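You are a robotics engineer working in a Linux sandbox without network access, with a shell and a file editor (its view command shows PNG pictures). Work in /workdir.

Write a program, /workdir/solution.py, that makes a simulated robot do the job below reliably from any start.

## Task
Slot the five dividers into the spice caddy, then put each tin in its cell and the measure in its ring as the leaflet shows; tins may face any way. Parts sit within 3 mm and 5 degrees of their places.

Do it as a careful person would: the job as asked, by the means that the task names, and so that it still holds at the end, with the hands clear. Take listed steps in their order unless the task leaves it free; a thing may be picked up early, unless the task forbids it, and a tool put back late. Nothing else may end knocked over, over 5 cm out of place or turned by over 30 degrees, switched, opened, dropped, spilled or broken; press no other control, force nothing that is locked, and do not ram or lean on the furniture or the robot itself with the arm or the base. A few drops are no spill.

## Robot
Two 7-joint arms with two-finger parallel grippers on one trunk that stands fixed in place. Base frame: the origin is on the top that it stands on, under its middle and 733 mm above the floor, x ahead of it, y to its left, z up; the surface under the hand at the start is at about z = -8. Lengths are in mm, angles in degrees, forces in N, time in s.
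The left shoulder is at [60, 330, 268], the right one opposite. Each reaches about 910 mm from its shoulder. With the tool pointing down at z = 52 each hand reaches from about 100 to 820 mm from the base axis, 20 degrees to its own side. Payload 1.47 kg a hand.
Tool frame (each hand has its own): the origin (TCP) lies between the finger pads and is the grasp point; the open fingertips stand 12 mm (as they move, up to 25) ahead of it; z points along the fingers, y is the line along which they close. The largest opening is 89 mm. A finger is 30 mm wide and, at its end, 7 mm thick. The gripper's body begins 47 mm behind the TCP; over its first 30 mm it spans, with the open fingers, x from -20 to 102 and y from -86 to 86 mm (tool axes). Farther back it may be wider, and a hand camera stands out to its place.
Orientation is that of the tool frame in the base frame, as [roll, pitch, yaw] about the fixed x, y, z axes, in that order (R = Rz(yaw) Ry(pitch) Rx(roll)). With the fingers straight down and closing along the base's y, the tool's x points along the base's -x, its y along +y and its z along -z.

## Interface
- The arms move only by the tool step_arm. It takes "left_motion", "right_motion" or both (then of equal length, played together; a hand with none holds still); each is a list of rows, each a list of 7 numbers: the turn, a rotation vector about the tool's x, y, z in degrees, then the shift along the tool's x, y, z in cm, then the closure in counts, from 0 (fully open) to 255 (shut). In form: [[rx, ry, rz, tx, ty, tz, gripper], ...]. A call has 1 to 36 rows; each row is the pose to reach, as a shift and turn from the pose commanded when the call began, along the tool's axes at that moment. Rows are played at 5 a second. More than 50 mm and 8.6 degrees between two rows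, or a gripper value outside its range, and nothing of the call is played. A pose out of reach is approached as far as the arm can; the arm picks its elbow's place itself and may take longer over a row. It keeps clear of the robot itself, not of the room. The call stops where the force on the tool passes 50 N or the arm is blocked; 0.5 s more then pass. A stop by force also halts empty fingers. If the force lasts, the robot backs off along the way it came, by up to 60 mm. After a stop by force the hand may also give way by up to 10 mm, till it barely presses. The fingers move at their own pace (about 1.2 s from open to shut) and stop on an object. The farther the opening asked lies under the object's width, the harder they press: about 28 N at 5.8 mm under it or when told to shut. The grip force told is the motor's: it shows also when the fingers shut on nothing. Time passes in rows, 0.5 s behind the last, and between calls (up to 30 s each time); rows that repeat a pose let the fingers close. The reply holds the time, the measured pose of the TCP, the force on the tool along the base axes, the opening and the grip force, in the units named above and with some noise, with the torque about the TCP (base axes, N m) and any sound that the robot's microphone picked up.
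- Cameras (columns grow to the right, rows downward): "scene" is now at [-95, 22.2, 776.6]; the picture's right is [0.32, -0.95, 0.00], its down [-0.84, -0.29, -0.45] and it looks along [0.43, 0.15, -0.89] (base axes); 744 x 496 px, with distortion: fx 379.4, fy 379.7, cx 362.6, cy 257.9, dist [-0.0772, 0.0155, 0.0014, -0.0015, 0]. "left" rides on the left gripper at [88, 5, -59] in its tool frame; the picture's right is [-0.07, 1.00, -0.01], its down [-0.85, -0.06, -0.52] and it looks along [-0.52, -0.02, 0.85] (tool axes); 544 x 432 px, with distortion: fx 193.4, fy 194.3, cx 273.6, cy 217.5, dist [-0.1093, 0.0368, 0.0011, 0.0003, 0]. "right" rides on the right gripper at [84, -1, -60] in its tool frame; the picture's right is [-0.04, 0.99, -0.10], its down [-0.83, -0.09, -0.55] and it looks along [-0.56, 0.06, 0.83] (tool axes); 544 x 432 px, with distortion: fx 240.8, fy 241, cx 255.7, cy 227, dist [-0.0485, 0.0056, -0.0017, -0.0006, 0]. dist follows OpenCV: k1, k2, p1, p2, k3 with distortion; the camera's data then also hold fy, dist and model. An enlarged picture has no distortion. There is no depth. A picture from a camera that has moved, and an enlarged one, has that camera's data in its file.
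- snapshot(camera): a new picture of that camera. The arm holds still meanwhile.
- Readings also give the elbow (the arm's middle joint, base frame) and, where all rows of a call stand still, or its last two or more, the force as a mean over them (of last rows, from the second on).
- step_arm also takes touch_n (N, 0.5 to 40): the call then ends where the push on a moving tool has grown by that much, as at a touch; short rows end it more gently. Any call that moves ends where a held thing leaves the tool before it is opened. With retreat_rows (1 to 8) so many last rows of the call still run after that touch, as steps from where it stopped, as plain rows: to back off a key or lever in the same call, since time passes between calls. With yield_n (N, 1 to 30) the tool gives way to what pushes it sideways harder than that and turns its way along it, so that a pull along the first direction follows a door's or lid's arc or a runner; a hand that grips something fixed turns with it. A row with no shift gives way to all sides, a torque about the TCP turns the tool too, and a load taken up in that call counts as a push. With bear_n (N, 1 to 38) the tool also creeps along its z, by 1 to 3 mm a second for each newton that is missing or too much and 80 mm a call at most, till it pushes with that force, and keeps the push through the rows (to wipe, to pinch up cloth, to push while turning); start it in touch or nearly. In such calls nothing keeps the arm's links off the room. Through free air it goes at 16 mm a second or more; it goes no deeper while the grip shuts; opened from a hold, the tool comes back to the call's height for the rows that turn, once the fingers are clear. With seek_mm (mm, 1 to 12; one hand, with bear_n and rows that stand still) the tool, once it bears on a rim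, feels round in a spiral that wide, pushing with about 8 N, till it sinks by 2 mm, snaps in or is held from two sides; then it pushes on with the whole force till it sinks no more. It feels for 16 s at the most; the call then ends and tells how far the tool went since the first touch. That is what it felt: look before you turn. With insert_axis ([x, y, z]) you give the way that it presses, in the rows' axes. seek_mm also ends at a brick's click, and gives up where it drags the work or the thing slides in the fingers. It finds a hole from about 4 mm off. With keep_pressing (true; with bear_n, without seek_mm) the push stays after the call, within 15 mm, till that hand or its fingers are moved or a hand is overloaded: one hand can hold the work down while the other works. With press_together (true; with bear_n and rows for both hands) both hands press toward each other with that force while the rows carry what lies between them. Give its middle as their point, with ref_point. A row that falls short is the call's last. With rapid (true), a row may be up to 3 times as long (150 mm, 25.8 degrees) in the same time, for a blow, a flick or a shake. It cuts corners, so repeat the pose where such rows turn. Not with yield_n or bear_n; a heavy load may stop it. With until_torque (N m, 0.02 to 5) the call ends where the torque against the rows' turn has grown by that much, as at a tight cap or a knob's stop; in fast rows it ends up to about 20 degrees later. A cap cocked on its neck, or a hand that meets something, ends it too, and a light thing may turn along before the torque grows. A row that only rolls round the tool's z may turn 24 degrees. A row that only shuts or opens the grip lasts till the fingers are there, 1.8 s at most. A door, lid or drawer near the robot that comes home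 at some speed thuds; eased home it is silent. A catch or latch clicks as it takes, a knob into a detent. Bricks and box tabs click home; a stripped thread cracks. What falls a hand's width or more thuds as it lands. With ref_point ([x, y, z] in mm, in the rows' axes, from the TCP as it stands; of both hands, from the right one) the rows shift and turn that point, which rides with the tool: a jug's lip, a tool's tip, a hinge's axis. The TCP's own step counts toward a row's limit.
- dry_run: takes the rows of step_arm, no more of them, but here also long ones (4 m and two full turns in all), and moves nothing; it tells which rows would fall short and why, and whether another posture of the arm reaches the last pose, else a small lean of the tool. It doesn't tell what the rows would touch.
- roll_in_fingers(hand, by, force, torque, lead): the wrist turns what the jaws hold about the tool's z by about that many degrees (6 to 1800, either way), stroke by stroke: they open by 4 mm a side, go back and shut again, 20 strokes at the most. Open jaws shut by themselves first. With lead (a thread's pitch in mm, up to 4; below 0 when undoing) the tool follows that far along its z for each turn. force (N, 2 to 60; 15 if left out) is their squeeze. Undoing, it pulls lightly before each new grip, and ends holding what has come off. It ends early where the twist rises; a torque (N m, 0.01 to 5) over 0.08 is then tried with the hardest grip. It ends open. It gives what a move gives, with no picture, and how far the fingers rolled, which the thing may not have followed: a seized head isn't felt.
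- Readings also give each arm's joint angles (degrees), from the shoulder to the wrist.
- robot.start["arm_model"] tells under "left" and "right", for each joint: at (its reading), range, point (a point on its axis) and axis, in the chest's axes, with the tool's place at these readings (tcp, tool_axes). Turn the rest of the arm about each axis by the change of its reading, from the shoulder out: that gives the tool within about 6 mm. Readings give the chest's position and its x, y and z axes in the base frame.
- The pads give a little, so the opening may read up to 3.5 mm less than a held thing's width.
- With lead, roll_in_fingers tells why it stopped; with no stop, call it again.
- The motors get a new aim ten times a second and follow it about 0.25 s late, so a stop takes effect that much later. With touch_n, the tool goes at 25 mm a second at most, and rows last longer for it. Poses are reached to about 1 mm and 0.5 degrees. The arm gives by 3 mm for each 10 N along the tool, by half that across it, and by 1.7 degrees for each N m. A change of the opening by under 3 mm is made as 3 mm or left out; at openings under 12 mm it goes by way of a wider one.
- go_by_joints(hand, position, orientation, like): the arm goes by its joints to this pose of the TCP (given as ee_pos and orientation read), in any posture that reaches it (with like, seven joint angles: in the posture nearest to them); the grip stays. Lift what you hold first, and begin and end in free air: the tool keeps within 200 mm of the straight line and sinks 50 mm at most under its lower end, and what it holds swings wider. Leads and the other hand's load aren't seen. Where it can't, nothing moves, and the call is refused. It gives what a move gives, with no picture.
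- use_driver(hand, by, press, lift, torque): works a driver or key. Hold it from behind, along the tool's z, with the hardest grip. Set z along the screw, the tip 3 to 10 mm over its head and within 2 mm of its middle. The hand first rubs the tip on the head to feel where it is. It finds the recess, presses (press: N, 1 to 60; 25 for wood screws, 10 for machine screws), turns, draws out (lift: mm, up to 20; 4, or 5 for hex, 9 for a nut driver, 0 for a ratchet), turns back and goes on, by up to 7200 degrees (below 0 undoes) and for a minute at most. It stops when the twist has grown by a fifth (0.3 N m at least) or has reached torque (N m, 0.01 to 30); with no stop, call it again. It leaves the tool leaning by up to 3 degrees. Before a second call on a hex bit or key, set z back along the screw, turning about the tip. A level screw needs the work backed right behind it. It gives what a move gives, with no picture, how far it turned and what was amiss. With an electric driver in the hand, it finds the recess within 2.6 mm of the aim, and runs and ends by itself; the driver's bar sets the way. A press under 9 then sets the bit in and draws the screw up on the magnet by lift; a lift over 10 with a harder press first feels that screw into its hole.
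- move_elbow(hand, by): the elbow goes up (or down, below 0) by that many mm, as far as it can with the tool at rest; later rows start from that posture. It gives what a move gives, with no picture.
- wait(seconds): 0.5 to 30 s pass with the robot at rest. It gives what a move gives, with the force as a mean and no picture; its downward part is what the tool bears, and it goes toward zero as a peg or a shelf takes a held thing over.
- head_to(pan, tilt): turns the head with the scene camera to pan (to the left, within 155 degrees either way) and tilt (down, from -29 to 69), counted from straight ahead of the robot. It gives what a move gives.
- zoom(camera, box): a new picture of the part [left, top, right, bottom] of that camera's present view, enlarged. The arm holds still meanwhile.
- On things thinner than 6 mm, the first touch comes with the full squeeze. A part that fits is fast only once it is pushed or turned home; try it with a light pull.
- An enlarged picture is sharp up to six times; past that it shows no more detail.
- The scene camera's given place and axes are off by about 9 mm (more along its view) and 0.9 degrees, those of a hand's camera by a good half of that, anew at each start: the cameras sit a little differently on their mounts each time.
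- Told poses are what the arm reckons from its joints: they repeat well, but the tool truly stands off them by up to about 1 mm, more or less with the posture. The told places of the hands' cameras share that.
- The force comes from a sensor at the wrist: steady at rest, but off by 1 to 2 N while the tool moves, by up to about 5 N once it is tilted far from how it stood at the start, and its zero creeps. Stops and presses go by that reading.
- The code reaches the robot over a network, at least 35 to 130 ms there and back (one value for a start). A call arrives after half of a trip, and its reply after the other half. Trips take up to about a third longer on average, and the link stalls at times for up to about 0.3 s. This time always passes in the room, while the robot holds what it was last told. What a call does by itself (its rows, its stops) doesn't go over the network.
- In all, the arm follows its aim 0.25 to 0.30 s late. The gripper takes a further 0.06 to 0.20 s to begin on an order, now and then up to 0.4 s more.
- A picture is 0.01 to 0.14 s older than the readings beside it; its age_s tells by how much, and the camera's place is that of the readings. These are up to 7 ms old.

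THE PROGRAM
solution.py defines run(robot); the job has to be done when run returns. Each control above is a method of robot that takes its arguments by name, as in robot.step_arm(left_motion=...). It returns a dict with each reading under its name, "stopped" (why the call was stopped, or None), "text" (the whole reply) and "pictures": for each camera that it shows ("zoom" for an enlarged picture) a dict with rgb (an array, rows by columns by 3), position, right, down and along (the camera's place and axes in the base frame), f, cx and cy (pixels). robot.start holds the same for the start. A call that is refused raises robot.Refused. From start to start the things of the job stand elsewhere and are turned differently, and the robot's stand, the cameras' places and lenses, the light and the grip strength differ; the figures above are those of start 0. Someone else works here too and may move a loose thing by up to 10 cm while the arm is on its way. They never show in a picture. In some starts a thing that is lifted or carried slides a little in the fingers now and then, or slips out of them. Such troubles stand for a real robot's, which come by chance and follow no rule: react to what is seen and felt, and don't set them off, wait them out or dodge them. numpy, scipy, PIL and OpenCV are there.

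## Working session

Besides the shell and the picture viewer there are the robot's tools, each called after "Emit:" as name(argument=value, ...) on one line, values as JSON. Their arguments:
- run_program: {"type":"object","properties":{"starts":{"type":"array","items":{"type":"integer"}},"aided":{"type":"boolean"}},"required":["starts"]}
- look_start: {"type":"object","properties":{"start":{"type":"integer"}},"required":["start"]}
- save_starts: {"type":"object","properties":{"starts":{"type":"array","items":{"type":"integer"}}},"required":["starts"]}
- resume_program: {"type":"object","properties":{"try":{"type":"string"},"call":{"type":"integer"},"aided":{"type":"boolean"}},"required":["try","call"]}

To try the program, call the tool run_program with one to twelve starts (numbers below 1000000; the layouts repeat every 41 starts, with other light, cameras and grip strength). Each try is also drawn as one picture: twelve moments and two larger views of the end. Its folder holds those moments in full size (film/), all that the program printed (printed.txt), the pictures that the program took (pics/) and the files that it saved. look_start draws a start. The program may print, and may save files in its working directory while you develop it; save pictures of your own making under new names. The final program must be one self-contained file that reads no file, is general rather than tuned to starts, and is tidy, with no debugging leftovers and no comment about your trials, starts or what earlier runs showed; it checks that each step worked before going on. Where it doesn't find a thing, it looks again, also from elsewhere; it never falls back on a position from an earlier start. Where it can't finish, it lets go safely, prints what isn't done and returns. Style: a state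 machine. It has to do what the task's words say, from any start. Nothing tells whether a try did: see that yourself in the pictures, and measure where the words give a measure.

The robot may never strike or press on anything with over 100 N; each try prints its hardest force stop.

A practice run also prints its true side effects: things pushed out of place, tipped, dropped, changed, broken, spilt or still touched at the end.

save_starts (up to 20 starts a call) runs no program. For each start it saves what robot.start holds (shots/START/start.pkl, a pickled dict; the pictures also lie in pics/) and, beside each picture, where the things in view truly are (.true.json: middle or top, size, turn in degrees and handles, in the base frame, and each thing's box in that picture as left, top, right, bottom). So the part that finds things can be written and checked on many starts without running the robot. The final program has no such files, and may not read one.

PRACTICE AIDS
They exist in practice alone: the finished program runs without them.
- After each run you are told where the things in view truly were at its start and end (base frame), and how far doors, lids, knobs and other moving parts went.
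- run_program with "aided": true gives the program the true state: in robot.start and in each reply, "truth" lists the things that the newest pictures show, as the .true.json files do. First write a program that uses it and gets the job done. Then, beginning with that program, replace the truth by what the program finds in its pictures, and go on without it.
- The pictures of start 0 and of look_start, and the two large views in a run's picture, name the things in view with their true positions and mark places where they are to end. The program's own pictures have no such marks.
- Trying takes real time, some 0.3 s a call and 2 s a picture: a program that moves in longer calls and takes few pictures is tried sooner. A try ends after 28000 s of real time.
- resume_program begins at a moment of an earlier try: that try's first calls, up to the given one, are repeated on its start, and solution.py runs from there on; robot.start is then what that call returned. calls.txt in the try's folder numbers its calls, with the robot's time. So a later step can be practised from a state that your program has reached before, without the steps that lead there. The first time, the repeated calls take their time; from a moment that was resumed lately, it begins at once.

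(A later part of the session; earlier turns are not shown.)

```bash
cd /workdir && ls . src dev runs && cat src/10_geometry.py src/20_view.py
```

```text
.:
dev
pics
runs
shots
solution.py
src
start0

dev:
base0.py
build.py
ed.py
harness.py
lib.py
m.py
mont.py
v.py
x_survey.py

runs:
004_start0
005_start0
005_start2
006_start12
006_start2
006_start7
006_start9
007_start1
007_start10
007_start13
007_start16
007_start22
007_start28
007_start29
007_start3
007_start30
007_start37
007_start4
007_start8
008_start10
008_start13
008_start28
009_start10
009_start13
009_start28

src:
10_geometry.py
20_view.py
25_things.py
30_arm.py
40_finding.py
50_room.py
80_job.py
"""Assembles the spice caddy: five dividers, then twelve tins, then the measure.

Lengths are in mm and angles in degrees, in the robot's base frame. A tool pose is
[x, y, z, yaw, tilt, roll]: yaw is the bearing of the hand's camera side, tilt swings
the fingers toward that side, and roll swings them along their closing line.
"""
import copy
import itertools

import cv2
import numpy as np
from scipy import ndimage
from scipy.optimize import least_squares, linear_sum_assignment
from scipy.spatial import cKDTree
from scipy.spatial.transform import Rotation

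UP = np.array([0.0, 0.0, 1.0])


class Trouble(Exception):
    """A step did not work; the state machine decides what to try next."""


# ---------------------------------------------------------------- geometry

def wrap(angle, period=360.0):
    return (angle + period / 2) % period - period / 2


def heading(yaw):
    a = np.radians(yaw)
    return np.stack([np.cos(a), np.sin(a), np.zeros_like(a)], -1)


def bearing(v):
    v = np.asarray(v)
    return np.degrees(np.arctan2(v[..., 1], v[..., 0]))


def norm(v):
    return np.linalg.norm(v, axis=-1)


def unit(v):
    return v / np.maximum(norm(v), 1e-9)[..., None]


def apart(a, b):
    """Distance as seen from above."""
    return norm(np.asarray(a)[..., :2] - np.asarray(b)[..., :2])


def at_height(point, z):
    moved = np.array(point, float)
    moved[..., 2] = z
    return moved


def turn_by(vector):
    """The rotation matrix for a rotation vector."""
    return cv2.Rodrigues(np.radians(np.asarray(vector, float)))[0]


def make_pose(point, yaw, tilt=0.0, roll=0.0):
    return np.array([*point[:3], yaw, tilt, roll], float)


def shifted(pose, by):
    return pose + np.r_[by, 0.0, 0.0, 0.0]


def axes_of(pose):
    """The tool's axes as columns, for one pose or many."""
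    angles = np.asarray(pose)[..., 3:] * [1, -1, 1] + [0, 0, 180]
    return Rotation.from_euler("ZYX", angles, degrees=True).as_matrix()


def pose_from(point, axes):
    """The pose, or the poses, of a tool with these axes."""
    tilt = np.degrees(np.arcsin(np.clip(axes[..., 2, 0], -1, 1)))
    roll = np.degrees(np.arctan2(-axes[..., 2, 1], -axes[..., 2, 2]))
    return np.concatenate([point, np.stack([bearing(axes[..., 0]), tilt, roll], -1)], -1)


def to_segment(points, a, b):
    """Distance of points from the segment a-b."""
    along = b - a
    t = np.clip((points - a) @ along / max(along @ along, 1e-9), 0, 1)
    return norm(points - a - t[..., None] * along)


def across(axis):
    """Two unit vectors square to the axis and to each other."""
    first = unit(np.cross(axis, [1.0, 0, 0] if abs(axis[0]) < 0.7 else [0, 1.0, 0]))
    return first, np.cross(axis, first)


def spokes(count, axis=UP):
    a = np.linspace(0, 2 * np.pi, count, endpoint=False)[:, None]
    first, second = across(axis)
    return np.cos(a) * first + np.sin(a) * second


class Patch:
    """A rectangular grid of points in a plane, round a middle."""

    def __init__(self, middle, half, step, u=(1.0, 0, 0), v=(0, 1.0, 0)):
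        self.middle, self.step = np.array(middle, float), step
        self.u, self.v = np.array(u), np.array(v)
        self.half = np.round(np.broadcast_to(half, 2) / step).astype(int)
        self.points = self.at(*np.meshgrid(*(np.arange(2 * n + 1) for n in self.half)))

    def at(self, column, row):
        a = (np.asarray(column) - self.half[0])[..., None] * self.step
        b = (np.asarray(row) - self.half[1])[..., None] * self.step
        return self.middle + a * self.u + b * self.v


def peaks(score, radius, least):
    """Local maxima as (score, column, row), the best first."""
    rows, columns = np.nonzero((score >= ndimage.maximum_filter(score, int(2 * radius + 1))) & (score > least))
    return sorted(zip(score[rows, columns], columns, rows), reverse=True)


def slide(image, columns, rows):
    """The image as read at an offset from each pixel."""
    matrix = np.float32([[1, 0, -columns], [0, 1, -rows]])
    return cv2.warpAffine(image, matrix, image.shape[1::-1], flags=cv2.INTER_LINEAR)


def blur(image, sigma):
    return cv2.GaussianBlur(image, (0, 0), sigma)


# ---------------------------------------------------------------- pictures

class View:
    """A picture, with the camera that took it and the part of it that the hand leaves free."""

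    def __init__(self, picture, mount=None):
        self.rgb = np.asarray(picture["rgb"], np.float32)
        self.told_place = np.array(picture["position"], float)
        told = np.array([picture["right"], picture["down"], picture["along"]], float).T
        self.told_axes = Rotation.from_matrix(told).as_matrix()
        self.focal = np.array([picture["f"], picture.get("fy", picture["f"])], float)
        self.centre = np.array([picture["cx"], picture["cy"]], float)
        self.distortion = np.array(picture.get("dist", np.zeros(5)), float)
        self.free = np.zeros(self.rgb.shape[:2], np.uint8)
        self.free[4:-4, 4:-4] = 1
        self.remount(np.zeros(6) if mount is None else mount)

    def remount(self, mount):
        """Corrects the told camera by a shift and a turn in its own axes."""
        self.mount = mount
        self.place = self.told_place + self.told_axes @ mount[:3]
        self.axes = self.told_axes @ turn_by(mount[3:])

    def project(self, points):
        local = (np.asarray(points) - self.place) @ self.axes
        depth = np.maximum(local[..., 2], 1e-3)
        x, y = local[..., 0] / depth, local[..., 1] / depth
        shrink = np.minimum(1.0, 3.0 / np.maximum(np.hypot(x, y), 1e-9))
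        x, y = x * shrink, y * shrink
        k1, k2, p1, p2, k3 = self.distortion
        r = x * x + y * y
        radial = 1 + r * (k1 + r * (k2 + r * k3))
        bent = [x * radial + 2 * p1 * x * y + p2 * (r + 2 * x * x),
                y * radial + 2 * p2 * x * y + p1 * (r + 2 * y * y)]
        return np.stack(bent, -1) * self.focal + self.centre

    def hide(self, corners):
        hull = cv2.convexHull(np.round(self.project(corners)).astype(np.int32))
        cv2.fillConvexPoly(self.free, hull, 0)

    def sample(self, points):
        """The colours at points in space, and which of them are in plain sight."""
        pixels = self.project(points).astype(np.float32)
        shape = pixels.shape[:-1]
        pixels = pixels.reshape(shape[0], -1, 2)
        colours = cv2.remap(self.rgb, pixels, None, cv2.INTER_LINEAR, borderMode=cv2.BORDER_REPLICATE)
        seen = cv2.remap(self.free, pixels, None, cv2.INTER_NEAREST)
        return colours.reshape(*shape, 3), seen.reshape(shape) > 0

    def grain(self, point):
        """What a pixel spans at that point."""
        return max((point - self.place) @ self.axes[:, 2], 1.0) / self.focal[0]


def lightness(rgb):
    return np.log(rgb.mean(-1) + 12)


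def warm_lightness(rgb):
    """Lightness that favours wood over grey."""
    return np.log(np.maximum(rgb @ np.float32([0.7, 0.6, -0.3]), 0) + 20)


def log_colour(rgb):
    return np.log(rgb + 25)


class Edges:
    """The steps that a picture shows next to the points of an outline.

    With a tone function, a step is a fall of that tone along the outward normal;
    without, it is any change of colour.
    """

    def __init__(self, view, points, normals, tangents, shown, reach, tone=None, least=0.08):
        self.view = view
        pixels = view.project(points)
        run = unit(view.project(points + 0.5 * tangents) - pixels)
        outward = (view.project(points + 0.5 * normals) - pixels) * 2
        side = np.stack([-run[:, 1], run[:, 0]], -1)
        stretch = np.sum(side * outward, -1)
        self.side = side * np.where(stretch < 0, -1, 1)[:, None]
        self.grain = np.maximum((points - view.place) @ view.axes[:, 2], 1.0) / view.focal[0]
        window = np.clip(reach * np.maximum(np.abs(stretch), 0.5 / self.grain), 2.0, 60.0)
        offsets = np.arange(-np.ceil(window.max()) - 3, np.ceil(window.max()) + 3.1, 0.5)
        grid = (pixels[:, None, None] + offsets[:, None, None] * self.side[:, None, None]
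                + np.arange(-2, 3)[:, None] * run[:, None, None]).astype(np.float32)
        grid = grid.reshape(len(points), -1, 2)
        colours = cv2.remap(view.rgb, grid, None, cv2.INTER_LINEAR).reshape(len(points), -1, 5, 3).mean(2)
        free = cv2.remap(view.free, grid, None, cv2.INTER_NEAREST).reshape(len(points), -1, 5).min(2)
        if tone:
            step = -ndimage.gaussian_filter1d(tone(colours), 1.6, axis=1, order=1) * 6
        else:
            step = norm(ndimage.gaussian_filter1d(log_colour(colours), 1.6, axis=1, order=1)) * 4
        step *= ndimage.minimum_filter1d(free, 9, axis=1)
        weight = np.clip(1 - 0.5 * (offsets / window[:, None]) ** 2, 0, 1) * (np.abs(offsets) <= window[:, None])
        rows = np.arange(len(points))[:, None]
        merit = step * weight * (step > least) * (step >= ndimage.maximum_filter1d(step, 3, axis=1))
        best = np.clip(np.argmax(merit, 1), 4, len(offsets) - 5)[:, None]
        near = best + np.arange(-4, 5)
        mass = norm(ndimage.gaussian_filter1d(colours, 1.0, axis=1, order=1))[rows, near] ** 2 + 1e-9
        self.pixels = pixels + (np.sum(mass * offsets[near], 1) / mass.sum(1))[:, None] * self.side
        self.in_sight = shown & (free[:, len(offsets) // 2 - 4:len(offsets) // 2 + 5].min(1) > 0)
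        self.found = self.in_sight & (merit.max(1) > 0)

    def misses(self, points):
        """How far the outline's points lie from their steps, in mm."""
        return (np.sum((self.view.project(points) - self.pixels) * self.side, -1) * self.grain)[self.found]
```

```bash
cd /workdir && cat src/25_things.py
```

```text
# ---------------------------------------------------------------- things

def box_surface(low, high, step):
    ticks = [np.linspace(a, b, int(np.ceil((b - a) / step)) + 1) for a, b in zip(low, high)]
    grid = np.stack(np.meshgrid(*ticks), -1).reshape(-1, 3)
    return grid[np.any((grid == low) | (grid == high), 1)]


def straight_edge(a, b, normal, shown, count):
    a, b = np.array(a, float), np.array(b, float)
    return (np.linspace(a, b, count), np.tile(normal, (count, 1)), np.tile(unit(b - a), (count, 1)),
            np.full(count, shown))


class Thing:
    """A rigid thing. Its shape is given in its own axes at nominal size."""
    tone = None

    def __init__(self, place, axes, scale):
        self.place, self.axes, self.scale = np.array(place, float), axes, scale

    @property
    def yaw(self):
        return bearing(self.axes[:, 0])

    def world(self, points):
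        return self.place + np.asarray(points) @ self.axes.T * self.scale

    def local(self, points):
        return (np.asarray(points) - self.place) @ self.axes / self.scale

    def put(self, place, axes):
        other = copy.copy(self)
        other.place, other.axes = place, axes
        return other

    def nudged(self, change):
        """A copy that is shifted along, and turned about, its own axes, and grown by a percentage."""
        other = self.put(self.place + self.axes @ change[:3], self.axes @ turn_by(change[3:6]))
        other.scale = self.scale * (1 + change[6] / 100)
        return other

    def edges_in(self, view, reach):
        points, normals, tangents, shown = map(np.concatenate, zip(*self.outline(self.local(view.place))))
        return points, Edges(view, self.world(points), normals @ self.axes.T, tangents @ self.axes.T,
                             shown, reach, type(self).tone)

    def fitted(self, views, spread, reaches):
        """The thing moved so that its outline fits the pictures, and the share of it that does.

        spread tells how far each figure of nudged() may stray. Six more entries let the
        camera's mount vary too; the views then keep the corrected mount.
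        """
        spread = np.r_[spread, np.zeros(13 - len(spread))]
        free, mounts = spread > 0, [view.mount for view in views]

        def varied(values):
            change = np.zeros(13)
            change[free] = values
            if free[7:].any():
                for view, mount in zip(views, mounts):
                    view.remount(mount + change[7:])
            return self.nudged(change)

        def misses(values):
            thing = varied(values)
            return np.concatenate([edges.misses(thing.world(points)) for points, edges in matches])

        def cost(values):
            miss = misses(values) / max(0.25, reach / 6)
            return np.r_[np.sign(miss) * np.sqrt(np.log1p(miss * miss)), values / spread[free]]

        best = np.zeros(free.sum())
        for reach in reaches:
            matches = [varied(best).edges_in(view, reach) for view in views]
            if sum(edges.found.sum() for _, edges in matches) < 8:
                return self, 0.0
            best = least_squares(cost, best, max_nfev=15).x
        grain = np.concatenate([edges.grain[edges.found] for _, edges in matches])
        good = np.sum(np.abs(misses(best)) < np.maximum(reaches[-1] / 2, 0.9 * grain))
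        return varied(best), good / max(sum(edges.in_sight.sum() for _, edges in matches), 20)


class Caddy(Thing):
    """Its origin is the middle of its rim; the ring is at the +x end, on the -y side."""
    tone = warm_lightness
    HALF_X, HALF_Y, HEIGHT, DEPTH = 130.0, 100.0, 38.0, 32.0
    RING, RING_RADIUS = np.array([149.0, -60.0, -15.5]), 20.0
    CELLS = np.array([(x, y, 0.0) for y in (60, 0, -60) for x in (-90, -30, 30, 90)])

    def outline(self, eye):
        x, y = self.HALF_X, self.HALF_Y
        for s in (1, -1):
            yield straight_edge((s * x, 6 - y, 0), (s * x, y - 6, 0), (s, 0, 0), s * eye[0] < x, 32)
            yield straight_edge((6 - x, s * y, 0), (x - 6, s * y, 0), (0, s, 0), s * eye[1] < y, 40)

    def corners(self, margin=0.0):
        return self.world(box_corners(np.array([(-130, -100, -self.HEIGHT), (130, 100, 0)]), margin))

    def surface(self):
        x, y = self.HALF_X, self.HALF_Y
        rims = [box_surface((k - x, k - y, -20), (x - k, y - k, 20), 5) for k in (0, 10)]
        return self.world(np.concatenate([rim[rim[:, 2] == 0] for rim in rims]
                                         + [self.RING + self.RING_RADIUS * spokes(24)]))


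class Leaflet(Thing):
    """A sheet that leans back on a stand. The origin is the middle of its foot; x is its right."""
    tone = lightness
    HALF, LENGTH = 210.0, 297.0
    SLOPE, FACING = np.array([0, 0.5, 0.866]), np.array([0, -0.866, 0.5])

    def sheet(self, middle, half, step):
        """A patch on the sheet, upright as it is read."""
        return Patch(self.world([middle[0], 0, 0] + middle[1] * self.SLOPE), half, step,
                     self.axes[:, 0] * self.scale, -self.axes @ self.SLOPE * self.scale)

    def faces(self, view):
        return unit(self.local(view.place) - 100 * self.SLOPE) @ self.FACING > 0.25

    def outline(self, eye):
        shown = eye @ self.FACING > 0
        yield straight_edge((5 - self.HALF, 0, 0), (self.HALF - 5, 0, 0), -self.SLOPE, shown, 30)
        for s in (1, -1):
            foot = np.array([s * self.HALF, 0, 0])
            yield straight_edge(foot + 5 * self.SLOPE, foot + 290 * self.SLOPE, (s, 0, 0), shown, 30)

    def surface(self):
        return self.sheet((0, self.LENGTH / 2), (self.HALF, self.LENGTH / 2), 10).points.reshape(-1, 3)


class Part(Thing):
    """A thing that goes into the caddy. Its origin is the middle of its top.

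    SPINS are the turns about its z that leave it as it was. The fingers reach down its sides
    by one of GRIP_DEPTHS, and open by SLACK on each side to come and go.
    """
    name, HEIGHT, WIDTH, SPINS, GRIP_DEPTHS, SLACK = "", 0.0, 0.0, (), (), 0.0

    @property
    def middle(self):
        return self.world(-UP * self.HEIGHT / 2)

    @property
    def lean(self):
        return np.degrees(np.arccos(np.clip(self.axes[2, 2], -1, 1)))

    @property
    def opening(self):
        return self.WIDTH * self.scale + 2 * self.SLACK

    def overlaps(self, other):
        return np.min(norm(self.core()[:, None] - other.core())) < 0.4 * (self.WIDTH + other.WIDTH)

    def held(self, tilt, depth, offset=0.0):
        """The part in the frame of a tool that grips it at that tilt, and so far along its x."""
        axes = axes_of(make_pose(np.zeros(3), 0, tilt)).T
        pads = (tip_lead(self.WIDTH * self.scale) - 6) * UP
        return self.put(pads - axes @ [offset, 0, 6 - depth], axes)


class Divider(Part):
    """Its length lies along x."""
    tone = warm_lightness
    HEIGHT, WIDTH, HALF, NOTCHES = 28.0, 6.0, 0.0, ()
    SPINS, GRIP_DEPTHS, SLACK = (0, 180), (17.0, 8.0), 3.5

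    def core(self):
        return self.world(np.linspace(-self.HALF, self.HALF, 50)[:, None] * [1, 0, 0] - UP * self.HEIGHT / 2)

    def holds(self, arm):
        """The ways to hold it, with their costs. Each leaves one end right under the hand's camera."""
        for tilt, depth in itertools.product((0, 12, -12, 24, -24), self.GRIP_DEPTHS):
            eye = self.held(tilt, depth).local(arm.lens_place) * self.scale
            end = eye[0] + eye[2] * np.tan(np.radians(tilt - 7))
            yield abs(tilt) / 8 + (17 - depth) / 3, self.held(tilt, depth, self.HALF * self.scale - end)

    def located(self, views):
        return self.fitted(views, [8, 4, 2, 0, 0.7, 3], (6, 4, 3))

    def outline(self, eye):
        x, y, z = self.HALF, self.WIDTH / 2, self.HEIGHT
        for s, t in itertools.product((1, -1), repeat=2):
            level = z * (t - 1) / 2
            top, face, end = t * (eye[2] - level) > 0, s * eye[1] > y, t * eye[0] > x
            yield straight_edge((5 - x, s * y, level), (x - 5, s * y, level), (0, s, t), top != face, 30)
            yield straight_edge((t * x, s * y, -6), (t * x, s * y, 6 - z), (t, s, 0),
                                face != end and abs(eye[1]) > 0.3 * abs(eye[2]), 4)
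            yield straight_edge((s * x, -0.5, level), (s * x, 0.5, level), (s, 0, t), top != (s * eye[0] > x), 4)

    def surface(self):
        corner = np.array([self.HALF, self.WIDTH / 2, 0])
        return self.world(box_surface(-corner - self.HEIGHT * UP, corner, 6))


class LongDivider(Divider):
    name, HALF, NOTCHES, NOTCH_LEVEL = "long divider", 124.5, (-60, 0, 60), -6.0


class ShortDivider(Divider):
    name, HALF, NOTCHES, NOTCH_LEVEL = "short divider", 94.5, (-30, 30), -22.0


class Cylinder(Part):
    SPINS = np.arange(0, 360, 7.5)

    def core(self):
        return self.middle[None]

    def holds(self, arm):
        """The ways to hold it, with their costs."""
        for tilt in (0, 12, -12, 24, -24, 36, -36, 48, -48, 62, -62, 75):
            yield abs(tilt) / 8, self.held(tilt, self.GRIP_DEPTHS[0] - min(abs(tilt), 24) / 10)

    def located(self, views):
        """Fits it where it is thought to be; it may lean, as on the rim of a tray."""
        spread, reaches = [5, 5, 3, 8, 8], (5, 4, 3)
        best = first = self.fitted(views, spread, reaches)
        if 0.3 < first[1] < 0.8 and self.lean < 45:
            for tip in 13 * spokes(6):
                other = first[0].nudged(np.r_[0, 0, 0, tip, 0]).fitted(views, spread, reaches[1:])
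                if other[1] > max(best[1], first[1] + 0.06):
                    best = other
        return best

    @staticmethod
    def circle(eye, radius, z, shown, sense=1):
        """shown(facing) picks the points by how squarely the wall below them faces the eye."""
        normals = spokes(36)
        points = radius * normals + z * UP
        facing = np.sum(unit(eye - points) * normals, 1)
        return points, sense * normals, np.cross(UP, normals), shown(facing)

    @staticmethod
    def flanks(eye, radius, top, bottom):
        off = norm(eye[:2])
        for s in (1, -1):
            normal = heading(bearing(eye) + s * np.degrees(np.arccos(min(radius / off, 1))))
            yield straight_edge(radius * normal + top * UP, radius * normal + bottom * UP, normal,
                                off > radius + 0.2 * abs(eye[2]), 6)

    def surface(self):
        rings = [self.WIDTH / 2 * spokes(32) - depth * UP for depth in np.linspace(0, self.HEIGHT, 9)]
        return self.world(np.concatenate(rings + [self.WIDTH / 4 * spokes(8)]))


class Tin(Cylinder):
    name, HEIGHT, WIDTH, WALL_DEPTH = "tin", 56.0, 44.5, 35.0
    GRIP_DEPTHS, SLACK = (17.0,), 4.0
    colour = None

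    @staticmethod
    def wall_tone(colours):
        return colours.min(-1) / 200

    def outline(self, eye):
        yield self.circle(eye, self.WIDTH / 2, -1, lambda facing: facing * np.sign(eye[2]) < 0.02)
        yield self.circle(eye, self.WIDTH / 2, -13, lambda facing: facing > 0)
        yield self.circle(eye, self.WIDTH / 2 - 0.3, -46.5, lambda facing: facing > 0.12)
        yield from self.flanks(eye, self.WIDTH / 2 - 0.3, -24, -43)

    def lid_colour(self, view):
        """The lid's colour in a picture, or None if it isn't in sight."""
        eye = self.local(view.place)
        points = np.r_[12 * spokes(24), 17 * spokes(24)]
        if unit(eye)[2] < 0.5:
            points, _, _, shown = self.circle(eye, self.WIDTH / 2, -7, lambda facing: facing > 0.4)
            points = points[shown]
        if len(points):
            colours, seen = view.sample(self.world(points))
            if seen.mean() > 0.7:
                return np.median(colours[seen], 0)
        return None


class Measure(Cylinder):
    name, HEIGHT, WIDTH, WALL_DEPTH, BORE = "measure", 40.0, 28.0, 20.0, 22.0
    GRIP_DEPTHS, SLACK = (14.0,), 4.0

    @staticmethod
    def wall_tone(colours):
        return 1.5 * (colours[..., 1] - colours[..., 2]) / (colours[..., 1] + 10)

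    def outline(self, eye):
        yield self.circle(eye, self.WIDTH / 2, 0, lambda facing: (facing > 0) | (eye[2] > 0))
        yield self.circle(eye, self.BORE / 2, 0, lambda facing: np.full(36, unit(eye)[2] > 0.4), -1)
        yield self.circle(eye, self.WIDTH / 2, -self.HEIGHT, lambda facing: facing > 0.3)
        yield from self.flanks(eye, self.WIDTH / 2, -8, 5 - self.HEIGHT)
```

```bash
cd /workdir && cat src/30_arm.py
```

```text
# ---------------------------------------------------------------- arms

WIDEST = 88.8
TWIST_LIMIT = 128.0


def tip_lead(opening):
    """How far the fingertips stand ahead of the TCP."""
    return np.sqrt(55.0 ** 2 - (opening / 2 - 9.5) ** 2) - 30.5


def hand_boxes(opening):
    """The hand as boxes (low corner, high corner) in the tool frame; the camera comes last."""
    tip, inner = tip_lead(opening), opening / 2
    finger = [((-15, inner, tip - 38), (15, inner + 7, tip)),
              ((-13, inner, tip - 40), (13, inner + 13, tip - 9)),
              ((-14, inner, tip - 52), (14, inner + 24, tip - 39)),
              ((-12, min(inner + 4, 28), -85), (12, 48 + 0.86 * inner, tip - 52))]
    mirrored = [((a[0], -b[1], a[2]), (b[0], -a[1], b[2])) for a, b in finger]
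    body = [((-24, -50, -70), (24, 50, -44)), ((-50, -52, -150), (34, 52, -66)),
            ((-45, -45, -260), (45, 45, -150)), ((30, -22, -115), (106, 22, -50))]
    return np.array(finger + mirrored + body, float)


def box_corners(box, margin=0.0):
    return np.array(list(itertools.product(*zip(box[0] - margin, box[1] + margin))))


def clearance(poses, boxes, points):
    """For each pose, the least distance between the points and boxes that ride with the tool."""
    middle, half = boxes.mean(1), (boxes[:, 1] - boxes[:, 0]) / 2
    low, high = boxes[:, 0].min(0) - 40, boxes[:, 1].max(0) + 40
    least = np.full(len(poses), 40.0)
    for i, (pose, axes) in enumerate(zip(poses, axes_of(poses))):
        local = (points - pose[:3]) @ axes
        local = local[np.all((local > low) & (local < high), 1)]
        if len(local):
            out = np.abs(local[:, None] - middle) - half
            least[i] = min(40.0, np.min(norm(np.maximum(out, 0)) + np.minimum(out.max(-1), 0)))
    return least


def lowest(poses, boxes):
    corners = np.concatenate([box_corners(box) for box in boxes])
    return np.asarray(poses)[..., 2] + (axes_of(poses)[..., 2, :] @ corners.T).min(-1)


def subdivide(start, path, shift, turn):
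    """The poses along a path, no farther apart than the given shift and turn."""
    poses = []
    for goal in path:
        change = goal - start
        count = int(max(1, np.ceil(norm(change[:3]) / shift), np.ceil(np.abs(change[3:]).sum() / turn)))
        poses += [start + change * k / count for k in range(1, count + 1)]
        start = goal
    return np.array(poses)


class Kinematics:
    """Postures of one arm with its elbow up."""

    def __init__(self, start, side):
        model = start["arm_model"][side]
        chest, turn = np.array(start["chest position"]), np.array(start["chest axes"])
        self.at = np.array(model["at"])
        self.points = np.array(model["point"]) @ turn + chest
        self.axes = unit(np.array(model["axis"]) @ turn)
        self.tcp = np.array(model["tcp"]) @ turn + chest
        self.tool = Rotation.from_matrix((np.array(model["tool_axes"]) @ turn).T).as_matrix()
        self.limits = np.array(model["range"]).T + [[6], [-6]]
        self.limits[0, [1, 3]] = -48, 32
        self.shoulder = self.points[0]

    def forward(self, joints):
        """Joint places, joint axes, TCPs and tool axes for many sets of joint angles."""
        turn, shift = np.tile(np.eye(3), (len(joints), 1, 1)), np.zeros((len(joints), 3))
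        places, axes = [], []
        for point, axis, angles in zip(self.points, self.axes, np.radians(joints - self.at).T):
            places.append(turn @ point + shift)
            axes.append(turn @ axis)
            turn = turn @ Rotation.from_rotvec(angles[:, None] * axis).as_matrix()
            shift = places[-1] - turn @ point
        return np.stack(places, 1), np.stack(axes, 1), turn @ self.tcp + shift, turn @ self.tool

    def poses(self, joints):
        return pose_from(*self.forward(joints)[2:])

    def solve(self, poses):
        """Joint angles for many poses, and which of the poses they reach."""
        poses = np.asarray(poses)
        goal, sense = axes_of(poses), np.sign(self.axes[0, 2])
        outward = bearing(poses[:, :3] - self.shoulder)
        twist = wrap(poses[:, 3] - outward)
        joints = np.zeros((len(poses), 7)) + [0, 15, 0, 110, 0, 55, 0]
        joints[:, 0], joints[:, 6] = sense * outward, -sense * twist
        freedom = np.array([1, 1, 0.05, 1, 1, 1, 1])
        for _ in range(30):
            places, axes, tcp, tool = self.forward(joints)
            miss = np.c_[poses[:, :3] - tcp, 200 * Rotation.from_matrix(goal @ tool.transpose(0, 2, 1)).as_rotvec()]
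            if np.abs(miss).max() < 0.05:
                break
            rates = np.concatenate([np.cross(axes, tcp[:, None] - places), 200 * axes], 2) * freedom[:, None]
            step = np.linalg.solve(rates @ rates.transpose(0, 2, 1) + 30 * np.eye(7), rates @ miss[..., None])
            step = np.degrees(step[..., 0]) * freedom
            joints = np.clip(joints + step / np.maximum(1, np.abs(step).max(1) / 15)[:, None], *self.limits)
        return joints, (norm(miss) < 1.0) & (np.abs(joints[:, 6]) < 165)

    def balls(self, joints):
        """Middles and radii of balls that enclose the arm from its elbow to its wrist."""
        places, axes, _, _ = self.forward(joints)
        elbow, wrist = places[:, 3], places[:, 5]
        back = axes[:, 4] * np.sign(np.sum(axes[:, 4] * (elbow - wrist), 1))[:, None]
        middles = [elbow, places[:, 6]] + [wrist + back * k for k in (0, 60, 120, 180, 240, 300)]
        return np.stack(middles, 1), np.array([90.0, 50, 70, 70, 60, 55, 55, 60])


class Arm:
    """One arm with its gripper and camera. It keeps track of the pose last commanded."""

    def __init__(self, robot, side):
        self.robot, self.side = robot, side
        self.kinematics = Kinematics(robot.start, side)
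        self.read(robot.start)
        self.aim = self.pose.copy()
        self.closure = 0.0
        self.mount = np.zeros(6)
        self.lens = View(robot.start["pictures"][side])
        self.lens_place = (self.lens.place - self.pose[:3]) @ axes_of(self.pose)
        self.lens_axes = axes_of(self.pose).T @ self.lens.axes
        self.load = None
        self.mask_hand(self.lens)

    def read(self, reply):
        def reading(name):
            return np.array(reply[f"{self.side}_{name}"], float)

        axes = Rotation.from_euler("xyz", reading("orientation"), degrees=True).as_matrix()
        self.pose = self.unwound(pose_from(reading("ee_pos"), axes))
        self.force, self.moment = reading("wrist_force"), reading("moment")
        self.opening, self.joints = float(reading("grip_width")), reading("joint angles")
        self.stopped = reply.get("stopped")

    def outward(self, point):
        return bearing(np.asarray(point)[..., :3] - self.kinematics.shoulder)

    def twist(self, pose):
        return wrap(np.asarray(pose)[..., 3] - self.outward(pose))

    def unwound(self, pose):
        """The same pose, with its yaw counted so that the wrist never turns through its stop."""
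        pose = np.array(pose, float)
        pose[..., 3] = self.outward(pose) + self.twist(pose)
        return pose

    def rows(self, poses):
        start = axes_of(self.aim)
        turns = Rotation.from_matrix(start.T @ axes_of(poses)).as_rotvec(degrees=True)
        return np.c_[turns, (poses[:, :3] - self.aim[:3]) @ start / 10, np.full(len(poses), self.closure)].tolist()

    def can_follow(self, path):
        poses = subdivide(self.aim, self.unwound(path), 40, 7.5)
        return "fall short" not in self.robot.dry_run(**{f"{self.side}_motion": self.rows(poses)})["text"]

    def follow(self, path, pace=40.0, **options):
        """Moves along the path at pace mm a row. Returns whether it came to its end unstopped."""
        poses = subdivide(self.aim, self.unwound(path), pace, 7.5)
        poses = np.r_[poses, poses[-1:]]
        for part in np.array_split(poses, (len(poses) + 21) // 22):
            self.read(self.robot.step_arm(**{f"{self.side}_motion": self.rows(part)}, **options))
            if self.stopped:
                log("  stopped", self.side, self.stopped[:150], self.pose, self.force)  #dbg
                line = subdivide(self.aim, np.r_[[self.aim], part], 0.1, 0.1)
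                self.aim = line[np.argmin(norm(line - self.pose))]
                break
            self.aim = part[-1]
        if norm(self.pose - self.aim) > 8:
            log("  FELL SHORT", self.side, self.aim, self.pose, self.joints)  #dbg
            self.aim = self.pose.copy()
            return False
        return not self.stopped

    def move(self, *path, pace=40.0):
        if not self.follow(path, pace):
            raise Trouble(f"the {self.side} arm did not get where it was sent")

    def swing(self, pose, joints):
        """Goes to the pose by the joints."""
        angles = Rotation.from_matrix(axes_of(pose)).as_euler("xyz", degrees=True)
        self.read(self.robot.go_by_joints(hand=self.side, position=pose[:3].tolist(),
                                          orientation=angles.tolist(), like=joints.tolist()))
        self.aim = self.unwound(pose)
        if self.stopped or norm(self.pose - self.aim) > 5:
            log("  swing stopped", self.stopped, self.pose, self.aim)  #dbg
            self.aim = self.pose.copy()
            raise Trouble(f"the {self.side} arm was stopped on its way")
        if np.abs(self.joints - joints).max() > 10: log("  POSTURE", self.joints, joints)  #dbg

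    def boxes(self):
        """The boxes round the hand and its load, which is a thing placed in the tool's frame."""
        if self.load is None:
            return hand_boxes(WIDEST) + [[0, 0, 0], [0, 0, 6]]
        points = self.load.surface()
        return np.r_[hand_boxes(self.opening), [[points.min(0), points.max(0)]]]

    def ask_opening(self, opening):
        """Sets the opening that the next rows will carry."""
        self.closure = float(np.clip((WIDEST - opening) / WIDEST * 255, 0, 255))

    def grip(self, opening):
        self.ask_opening(opening)
        self.read(self.robot.step_arm(**{f"{self.side}_motion": self.rows(np.array([self.aim] * 2))}))

    def rest(self):
        self.read(self.robot.wait(seconds=0.5))

    def camera_at(self, pose):
        """The view, without a new picture, that the hand's camera has at a pose."""
        view = copy.copy(self.lens)
        view.told_place = pose[:3] + axes_of(pose) @ self.lens_place
        view.told_axes = axes_of(pose) @ self.lens_axes
        view.remount(self.mount)
        return view

    def camera_pose(self, place, yaw, tilt):
        """The pose that puts the hand's camera at a place."""
        pose = make_pose(place, yaw, tilt)
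        return shifted(pose, -axes_of(pose) @ self.lens_place)

    def look(self, points=None):
        """A picture, enlarged round the points where they fill only a part of it."""
        picture = None
        if points is not None:
            size = np.array(self.lens.rgb.shape[1::-1], float)
            pixels = np.clip(self.camera_at(self.pose).project(np.reshape(points, (-1, 3))), 0, size)
            low, high = pixels.min(0), pixels.max(0)
            share = max(np.max((high - low) / size), 1 / 6)
            if share < 0.85:
                low = np.clip((low + high - share * size) / 2, 0, size * (1 - share))
                box = np.floor(np.r_[low, low + share * size]).tolist()
                picture = self.robot.zoom(camera=self.side, box=box)["pictures"]["zoom"]
        if picture is None:
            picture = self.robot.snapshot(camera=self.side)["pictures"][self.side]
        view = View(picture, self.mount)
        self.mask_hand(view)
        return view

    def mask_hand(self, view):
        margin = 2.0 if self.mount.any() else 6.0
        for box in hand_boxes(self.opening)[:-2]:
            view.hide(self.pose[:3] + np.maximum(box_corners(box, margin), [-99, -99, -85]) @ axes_of(self.pose).T)
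```

```bash
cd /workdir && cat src/40_finding.py
```

```text
# ---------------------------------------------------------------- finding things

def blend(views, points, measure):
    """The mean over the views of measure(colours) at a grid of points, and how many views saw each."""
    total, count = 0.0, 0.0
    for view in views:
        colours, seen = view.sample(points)
        seen = cv2.erode(seen.astype(np.float32), np.ones((5, 5), np.uint8))
        total, count = total + measure(colours).T * seen.T, count + seen.T
    return (total / np.maximum(count, 1)).T, count.T


def texture(colours):
    """The fine detail, evened out in strength, and its square."""
    light = lightness(colours)
    detail = blur(light, 1.0) - blur(light, 4.0)
    detail /= np.sqrt(blur(detail * detail, 5.0) + 1e-3)
    return np.dstack([detail, detail * detail])


def find_table(views, middle):
    """The height at which the views agree best on what lies below."""
    def agreement(z):
        mean, count = blend(views, Patch(at_height(middle, z), (450, 750), 6).points, texture)
        return np.sum(count * mean[..., 0] ** 2 - mean[..., 1])

    return max(np.arange(-300.0, 100.0, 6), key=agreement)


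def woodiness(colours):
    """Lightness, counted only where the colour is warm."""
    red, blue = colours[..., 0], colours[..., 2]
    return colours[..., :2].mean(-1) / 100 * np.clip((red - blue) / (red + blue + 10) / 0.2, 0, 1)


def line_mean(image, yaw, length):
    """The mean of the image along a line of that length, in pixels, through each pixel."""
    half = int(length / 2) + 2
    rows, columns = np.mgrid[-half:half + 1, -half:half + 1]
    x, y, _ = heading(yaw)
    kernel = np.maximum(1 - np.abs(columns * y - rows * x), 0) * (np.abs(columns * x + rows * y) <= length / 2)
    return cv2.filter2D(image, -1, kernel / kernel.sum(), borderType=cv2.BORDER_CONSTANT)


def find_caddy(views, middle, half, scale=None):
    """The wooden rim at the middle's height that stands out best on all four sides.

    While its scale is unknown, the caddy is still empty and is known by its wooden floor too.
    """
    patch = Patch(middle, half, 4)
    wood = blend(views, patch.points, woodiness)[0]
    rim, floor, gap = wood, 1.0, 10
    if scale is None:
        rim, gap, scale = cv2.dilate(wood, np.ones((4, 4))), 20, 1.0
        floor = np.minimum(ndimage.minimum_filter(wood, 25) / 0.6, 1)
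    best = (-np.inf, None)
    for yaw in np.arange(0.0, 180.0, 3):
        sides = []
        for turn, reach, length in zip(range(0, 360, 90), [Caddy.HALF_X, Caddy.HALF_Y] * 2, [180, 235] * 2):
            outward = heading(yaw + turn)[:2] / patch.step
            outside = slide(wood, *(gap * outward))
            fall = np.tanh(8 * (rim - outside) / (rim + outside + 0.3))
            sides.append(slide(line_mean(fall, yaw + turn + 90, length / patch.step), *((reach * scale - 4) * outward)))
        _, score, _, pixel = cv2.minMaxLoc((np.min(sides, 0) + np.mean(sides, 0)) * floor)
        if score > best[0]:
            best = score, Caddy(patch.at(*pixel), turn_by(UP * yaw), scale)
    return best[1]


def with_ring_placed(caddy, views):
    """The caddy, or the caddy turned half round, whichever has a ring where it belongs."""
    def ring_contrast(candidate):
        circles = candidate.world(Caddy.RING + np.array([17.5, 24.5])[:, None, None] * spokes(40))
        circles = circles[:, candidate.local(circles[1])[:, 0] > Caddy.HALF_X + 12]
        total = 0.0
        for view in views:
            colours, seen = view.sample(circles)
            total += np.sum(np.tanh(-5 * np.diff(warm_lightness(colours), axis=0)) * seen.all(0))
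        log("ring", total)  #dbg
        return total

    return max(caddy, caddy.put(caddy.place, caddy.axes @ turn_by(UP * 180)), key=ring_contrast)


def paleness(colours):
    return np.sqrt(colours.min(-1))


def find_leaflet(views, caddy, table):
    """The pale sheet with the two dark pictures in its lowest row that faces the caddy."""
    pattern = np.zeros((24, 48), np.float32)
    pattern[:22, 3:45] = 1
    pattern[14:21, 20:28] = pattern[15:21, 33:41] = 0
    pattern = blur(pattern, 1.0)

    def match(yaw, distance):
        leaflet = Leaflet(at_height(caddy.place, table) + distance * heading(yaw + 90), turn_by(UP * yaw), 1.0)
        patch, facing = leaflet.sheet((0, 95), (520, 120), 10), [v for v in views if leaflet.faces(v)]
        if not facing:
            return -1.0, yaw, distance, None
        image = blend(facing, patch.points, paleness)[0][:24]
        _, score, _, (column, _) = cv2.minMaxLoc(cv2.matchTemplate(image, pattern, cv2.TM_CCOEFF_NORMED))
        return score, yaw, distance, leaflet.put(patch.at(column + 23.5, 21.5), leaflet.axes)

    best = max(match(yaw, distance) for yaw in range(0, 360, 10) for distance in range(110, 400, 20))
    best = max(match(best[1] + a, best[2] + b) for a in range(-8, 9, 2) for b in range(-20, 21, 5))
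    log("leaflet", best[:3])  #dbg
    return best[3] if best[0] > 0.5 else None


def edge_directions(colours):
    """The directions of colour steps, with their angles doubled so that opposite ones add up."""
    tones = blur(log_colour(colours), 0.7)
    steps = np.gradient(tones, axis=1) + 1j * np.gradient(tones, axis=0)
    field = np.sum(steps * steps, -1) / (np.sum(np.abs(steps) ** 2, -1) + 0.004)
    return np.dstack([field.real, field.imag])


def circle_scores(views, patch):
    """How well a circle with a radius of eleven grid steps fits round each point of the patch."""
    rows, columns = np.mgrid[-13:14, -13:14]
    band = np.maximum(1 - np.abs(np.hypot(rows, columns) - 11), 0)
    kernel = band / band.sum() * np.exp(2j * np.arctan2(rows, columns))
    field = blend(views, patch.points, edge_directions)[0]
    return cv2.filter2D(field[..., 0], -1, kernel.real) + cv2.filter2D(field[..., 1], -1, kernel.imag)


def standing_guesses(kind, views, ground, half, scale):
    """Cylinders under the level circles that their tops would show, the clearest first."""
    found = []
    for rise in (3, 13, 30):
        patch = Patch(ground + (kind.HEIGHT * scale + rise) * UP, half, kind.WIDTH * scale / 22)
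        scores = circle_scores(views, patch) - rise / 500
        found += [(score, patch.at(column, row)) for score, column, row in peaks(scores, 8, 0.38)]
    return [[kind(place, np.eye(3), scale)] for _, place in sorted(found, key=lambda item: -item[0])]


def lying_guesses(kind, views, ground, half, scale):
    """For each blot in the colour of a cylinder's wall, the ways in which one might lie there."""
    patch = Patch(ground + (0.8 * kind.WIDTH + 2) * UP, half, 2)
    wall = blend(views, patch.points, kind.wall_tone)[0]
    middles = [patch.at(column, row) - 0.3 * kind.WIDTH * UP
               for _, column, row in peaks(blur(wall, 4) - blur(wall, 14), 8, 0.12)]
    turns = [turn_by(UP * yaw) @ turn_by([0, 90, 0]) for yaw in range(0, 360, 20)]
    return [[kind(middle + axes[:, 2] * kind.WALL_DEPTH * scale, axes, scale) for axes in turns] for middle in middles]


def divider_guesses(views, ground, half, scale):
    """Dividers on edge under the wooden ridges in sight, the clearest first."""
    patch = Patch(ground + (Divider.HEIGHT * scale + 3) * UP, half, 2)
    wood = blend(views, patch.points, woodiness)[0]
    yaws, kinds = np.arange(0.0, 180.0, 1.5), (LongDivider, ShortDivider)
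    best, choice = np.zeros(wood.shape, np.float32), np.zeros((*wood.shape, 2), int)
    for i, yaw in enumerate(yaws):
        beside = np.maximum(*(slide(wood, *(s * 5.5 * heading(yaw + 90)[:2])) for s in (1, -1)))
        ridge = np.clip(5 * (wood - beside) / (wood + beside + 0.6), -0.2, 1) + np.minimum(wood, 2) / 5 - 0.6
        for j, kind in enumerate(kinds):
            score = line_mean(ridge, yaw, kind.HALF * scale) * kind.HALF / 100
            choice[score > best] = i, j
            best = np.maximum(best, score)
    return [[kinds[choice[row, column, 1]](patch.at(column, row), turn_by(UP * yaws[choice[row, column, 0]]), scale)]
            for _, column, row in peaks(best, 5, 0.25)]


def confirmed(guesses, views, known, limit=40):
    """The parts whose outlines the pictures bear out. Each entry of guesses lists ways for one part to lie."""
    found = []
    for ways in guesses:
        if limit == 0 or any(ways[0].overlaps(other) for other in known + found):
            continue
        limit -= 1
        if len(ways) > 3:
            ways = sorted(ways, key=lambda way: -sum(way.edges_in(view, 3)[1].found.sum() for view in views))[:3]
        part, share = max((way.located(views) for way in ways), key=lambda fit: fit[1])
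        if share > 0.4: log("   found", part.name, part.middle, part.lean, share)  #dbg
        if share > 0.6 and not any(part.overlaps(other) for other in known + found):
            found.append(part)
    return found


def read_plan(view, leaflet):
    """The colours of the lids in the leaflet's picture from above, in the order of the caddy's cells."""
    patch = leaflet.sheet((125, 50), (85, 65), 0.68)
    scores = cv2.dilate(circle_scores([view], patch), np.ones((3, 3)))
    flip = np.array([1, -1])

    def grid(size):
        _, score, _, middle = cv2.minMaxLoc(np.mean([slide(scores, *(c[:2] * flip * size)) for c in Caddy.CELLS], 0))
        return score, size, middle

    score, size, middle = max(map(grid, np.arange(0.44, 0.56, 0.005)))
    log("plan", score, size, middle)  #dbg
    if score < 0.5:
        return None

    def colour(spot):
        disc = middle + (spot + np.r_[6 * spokes(8), 12 * spokes(16)])[:, :2] * flip * size
        return np.median(view.sample(patch.at(*disc.T))[0], 0)

    sense = min((1, -1), key=lambda s: colour(s * Caddy.RING).sum())
    return np.array([colour(sense * cell) for cell in Caddy.CELLS])


def match_colours(seen, printed):
    """Pairs seen colours with printed ones, allowing for another light. Returns the pairs of indices."""
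    def traits(colours):
        tones = log_colour(np.array(colours))
        return tones - 0.35 * tones.mean(-1, keepdims=True)

    gaps = traits(seen)[:, None] - traits(printed)
    best = (np.inf, None)
    for light in np.linspace(-0.3, 0.6, 10):
        for _ in range(4):
            pairs = linear_sum_assignment(np.sum((gaps - light) ** 2, -1))
            light = (gaps[pairs].sum(0) + 0.15) / (len(pairs[0]) + 1)
        cost = np.sum((gaps[pairs] - light) ** 2) + np.sum((light - 0.15) ** 2)
        if cost < best[0]:
            best = cost, list(zip(*pairs))
            note = light, norm(gaps[pairs] - light), np.sort(norm(gaps - light), 1)[:, :2].max(1)  #dbg
    log("colours", *note)  #dbg
    return best[1]
```

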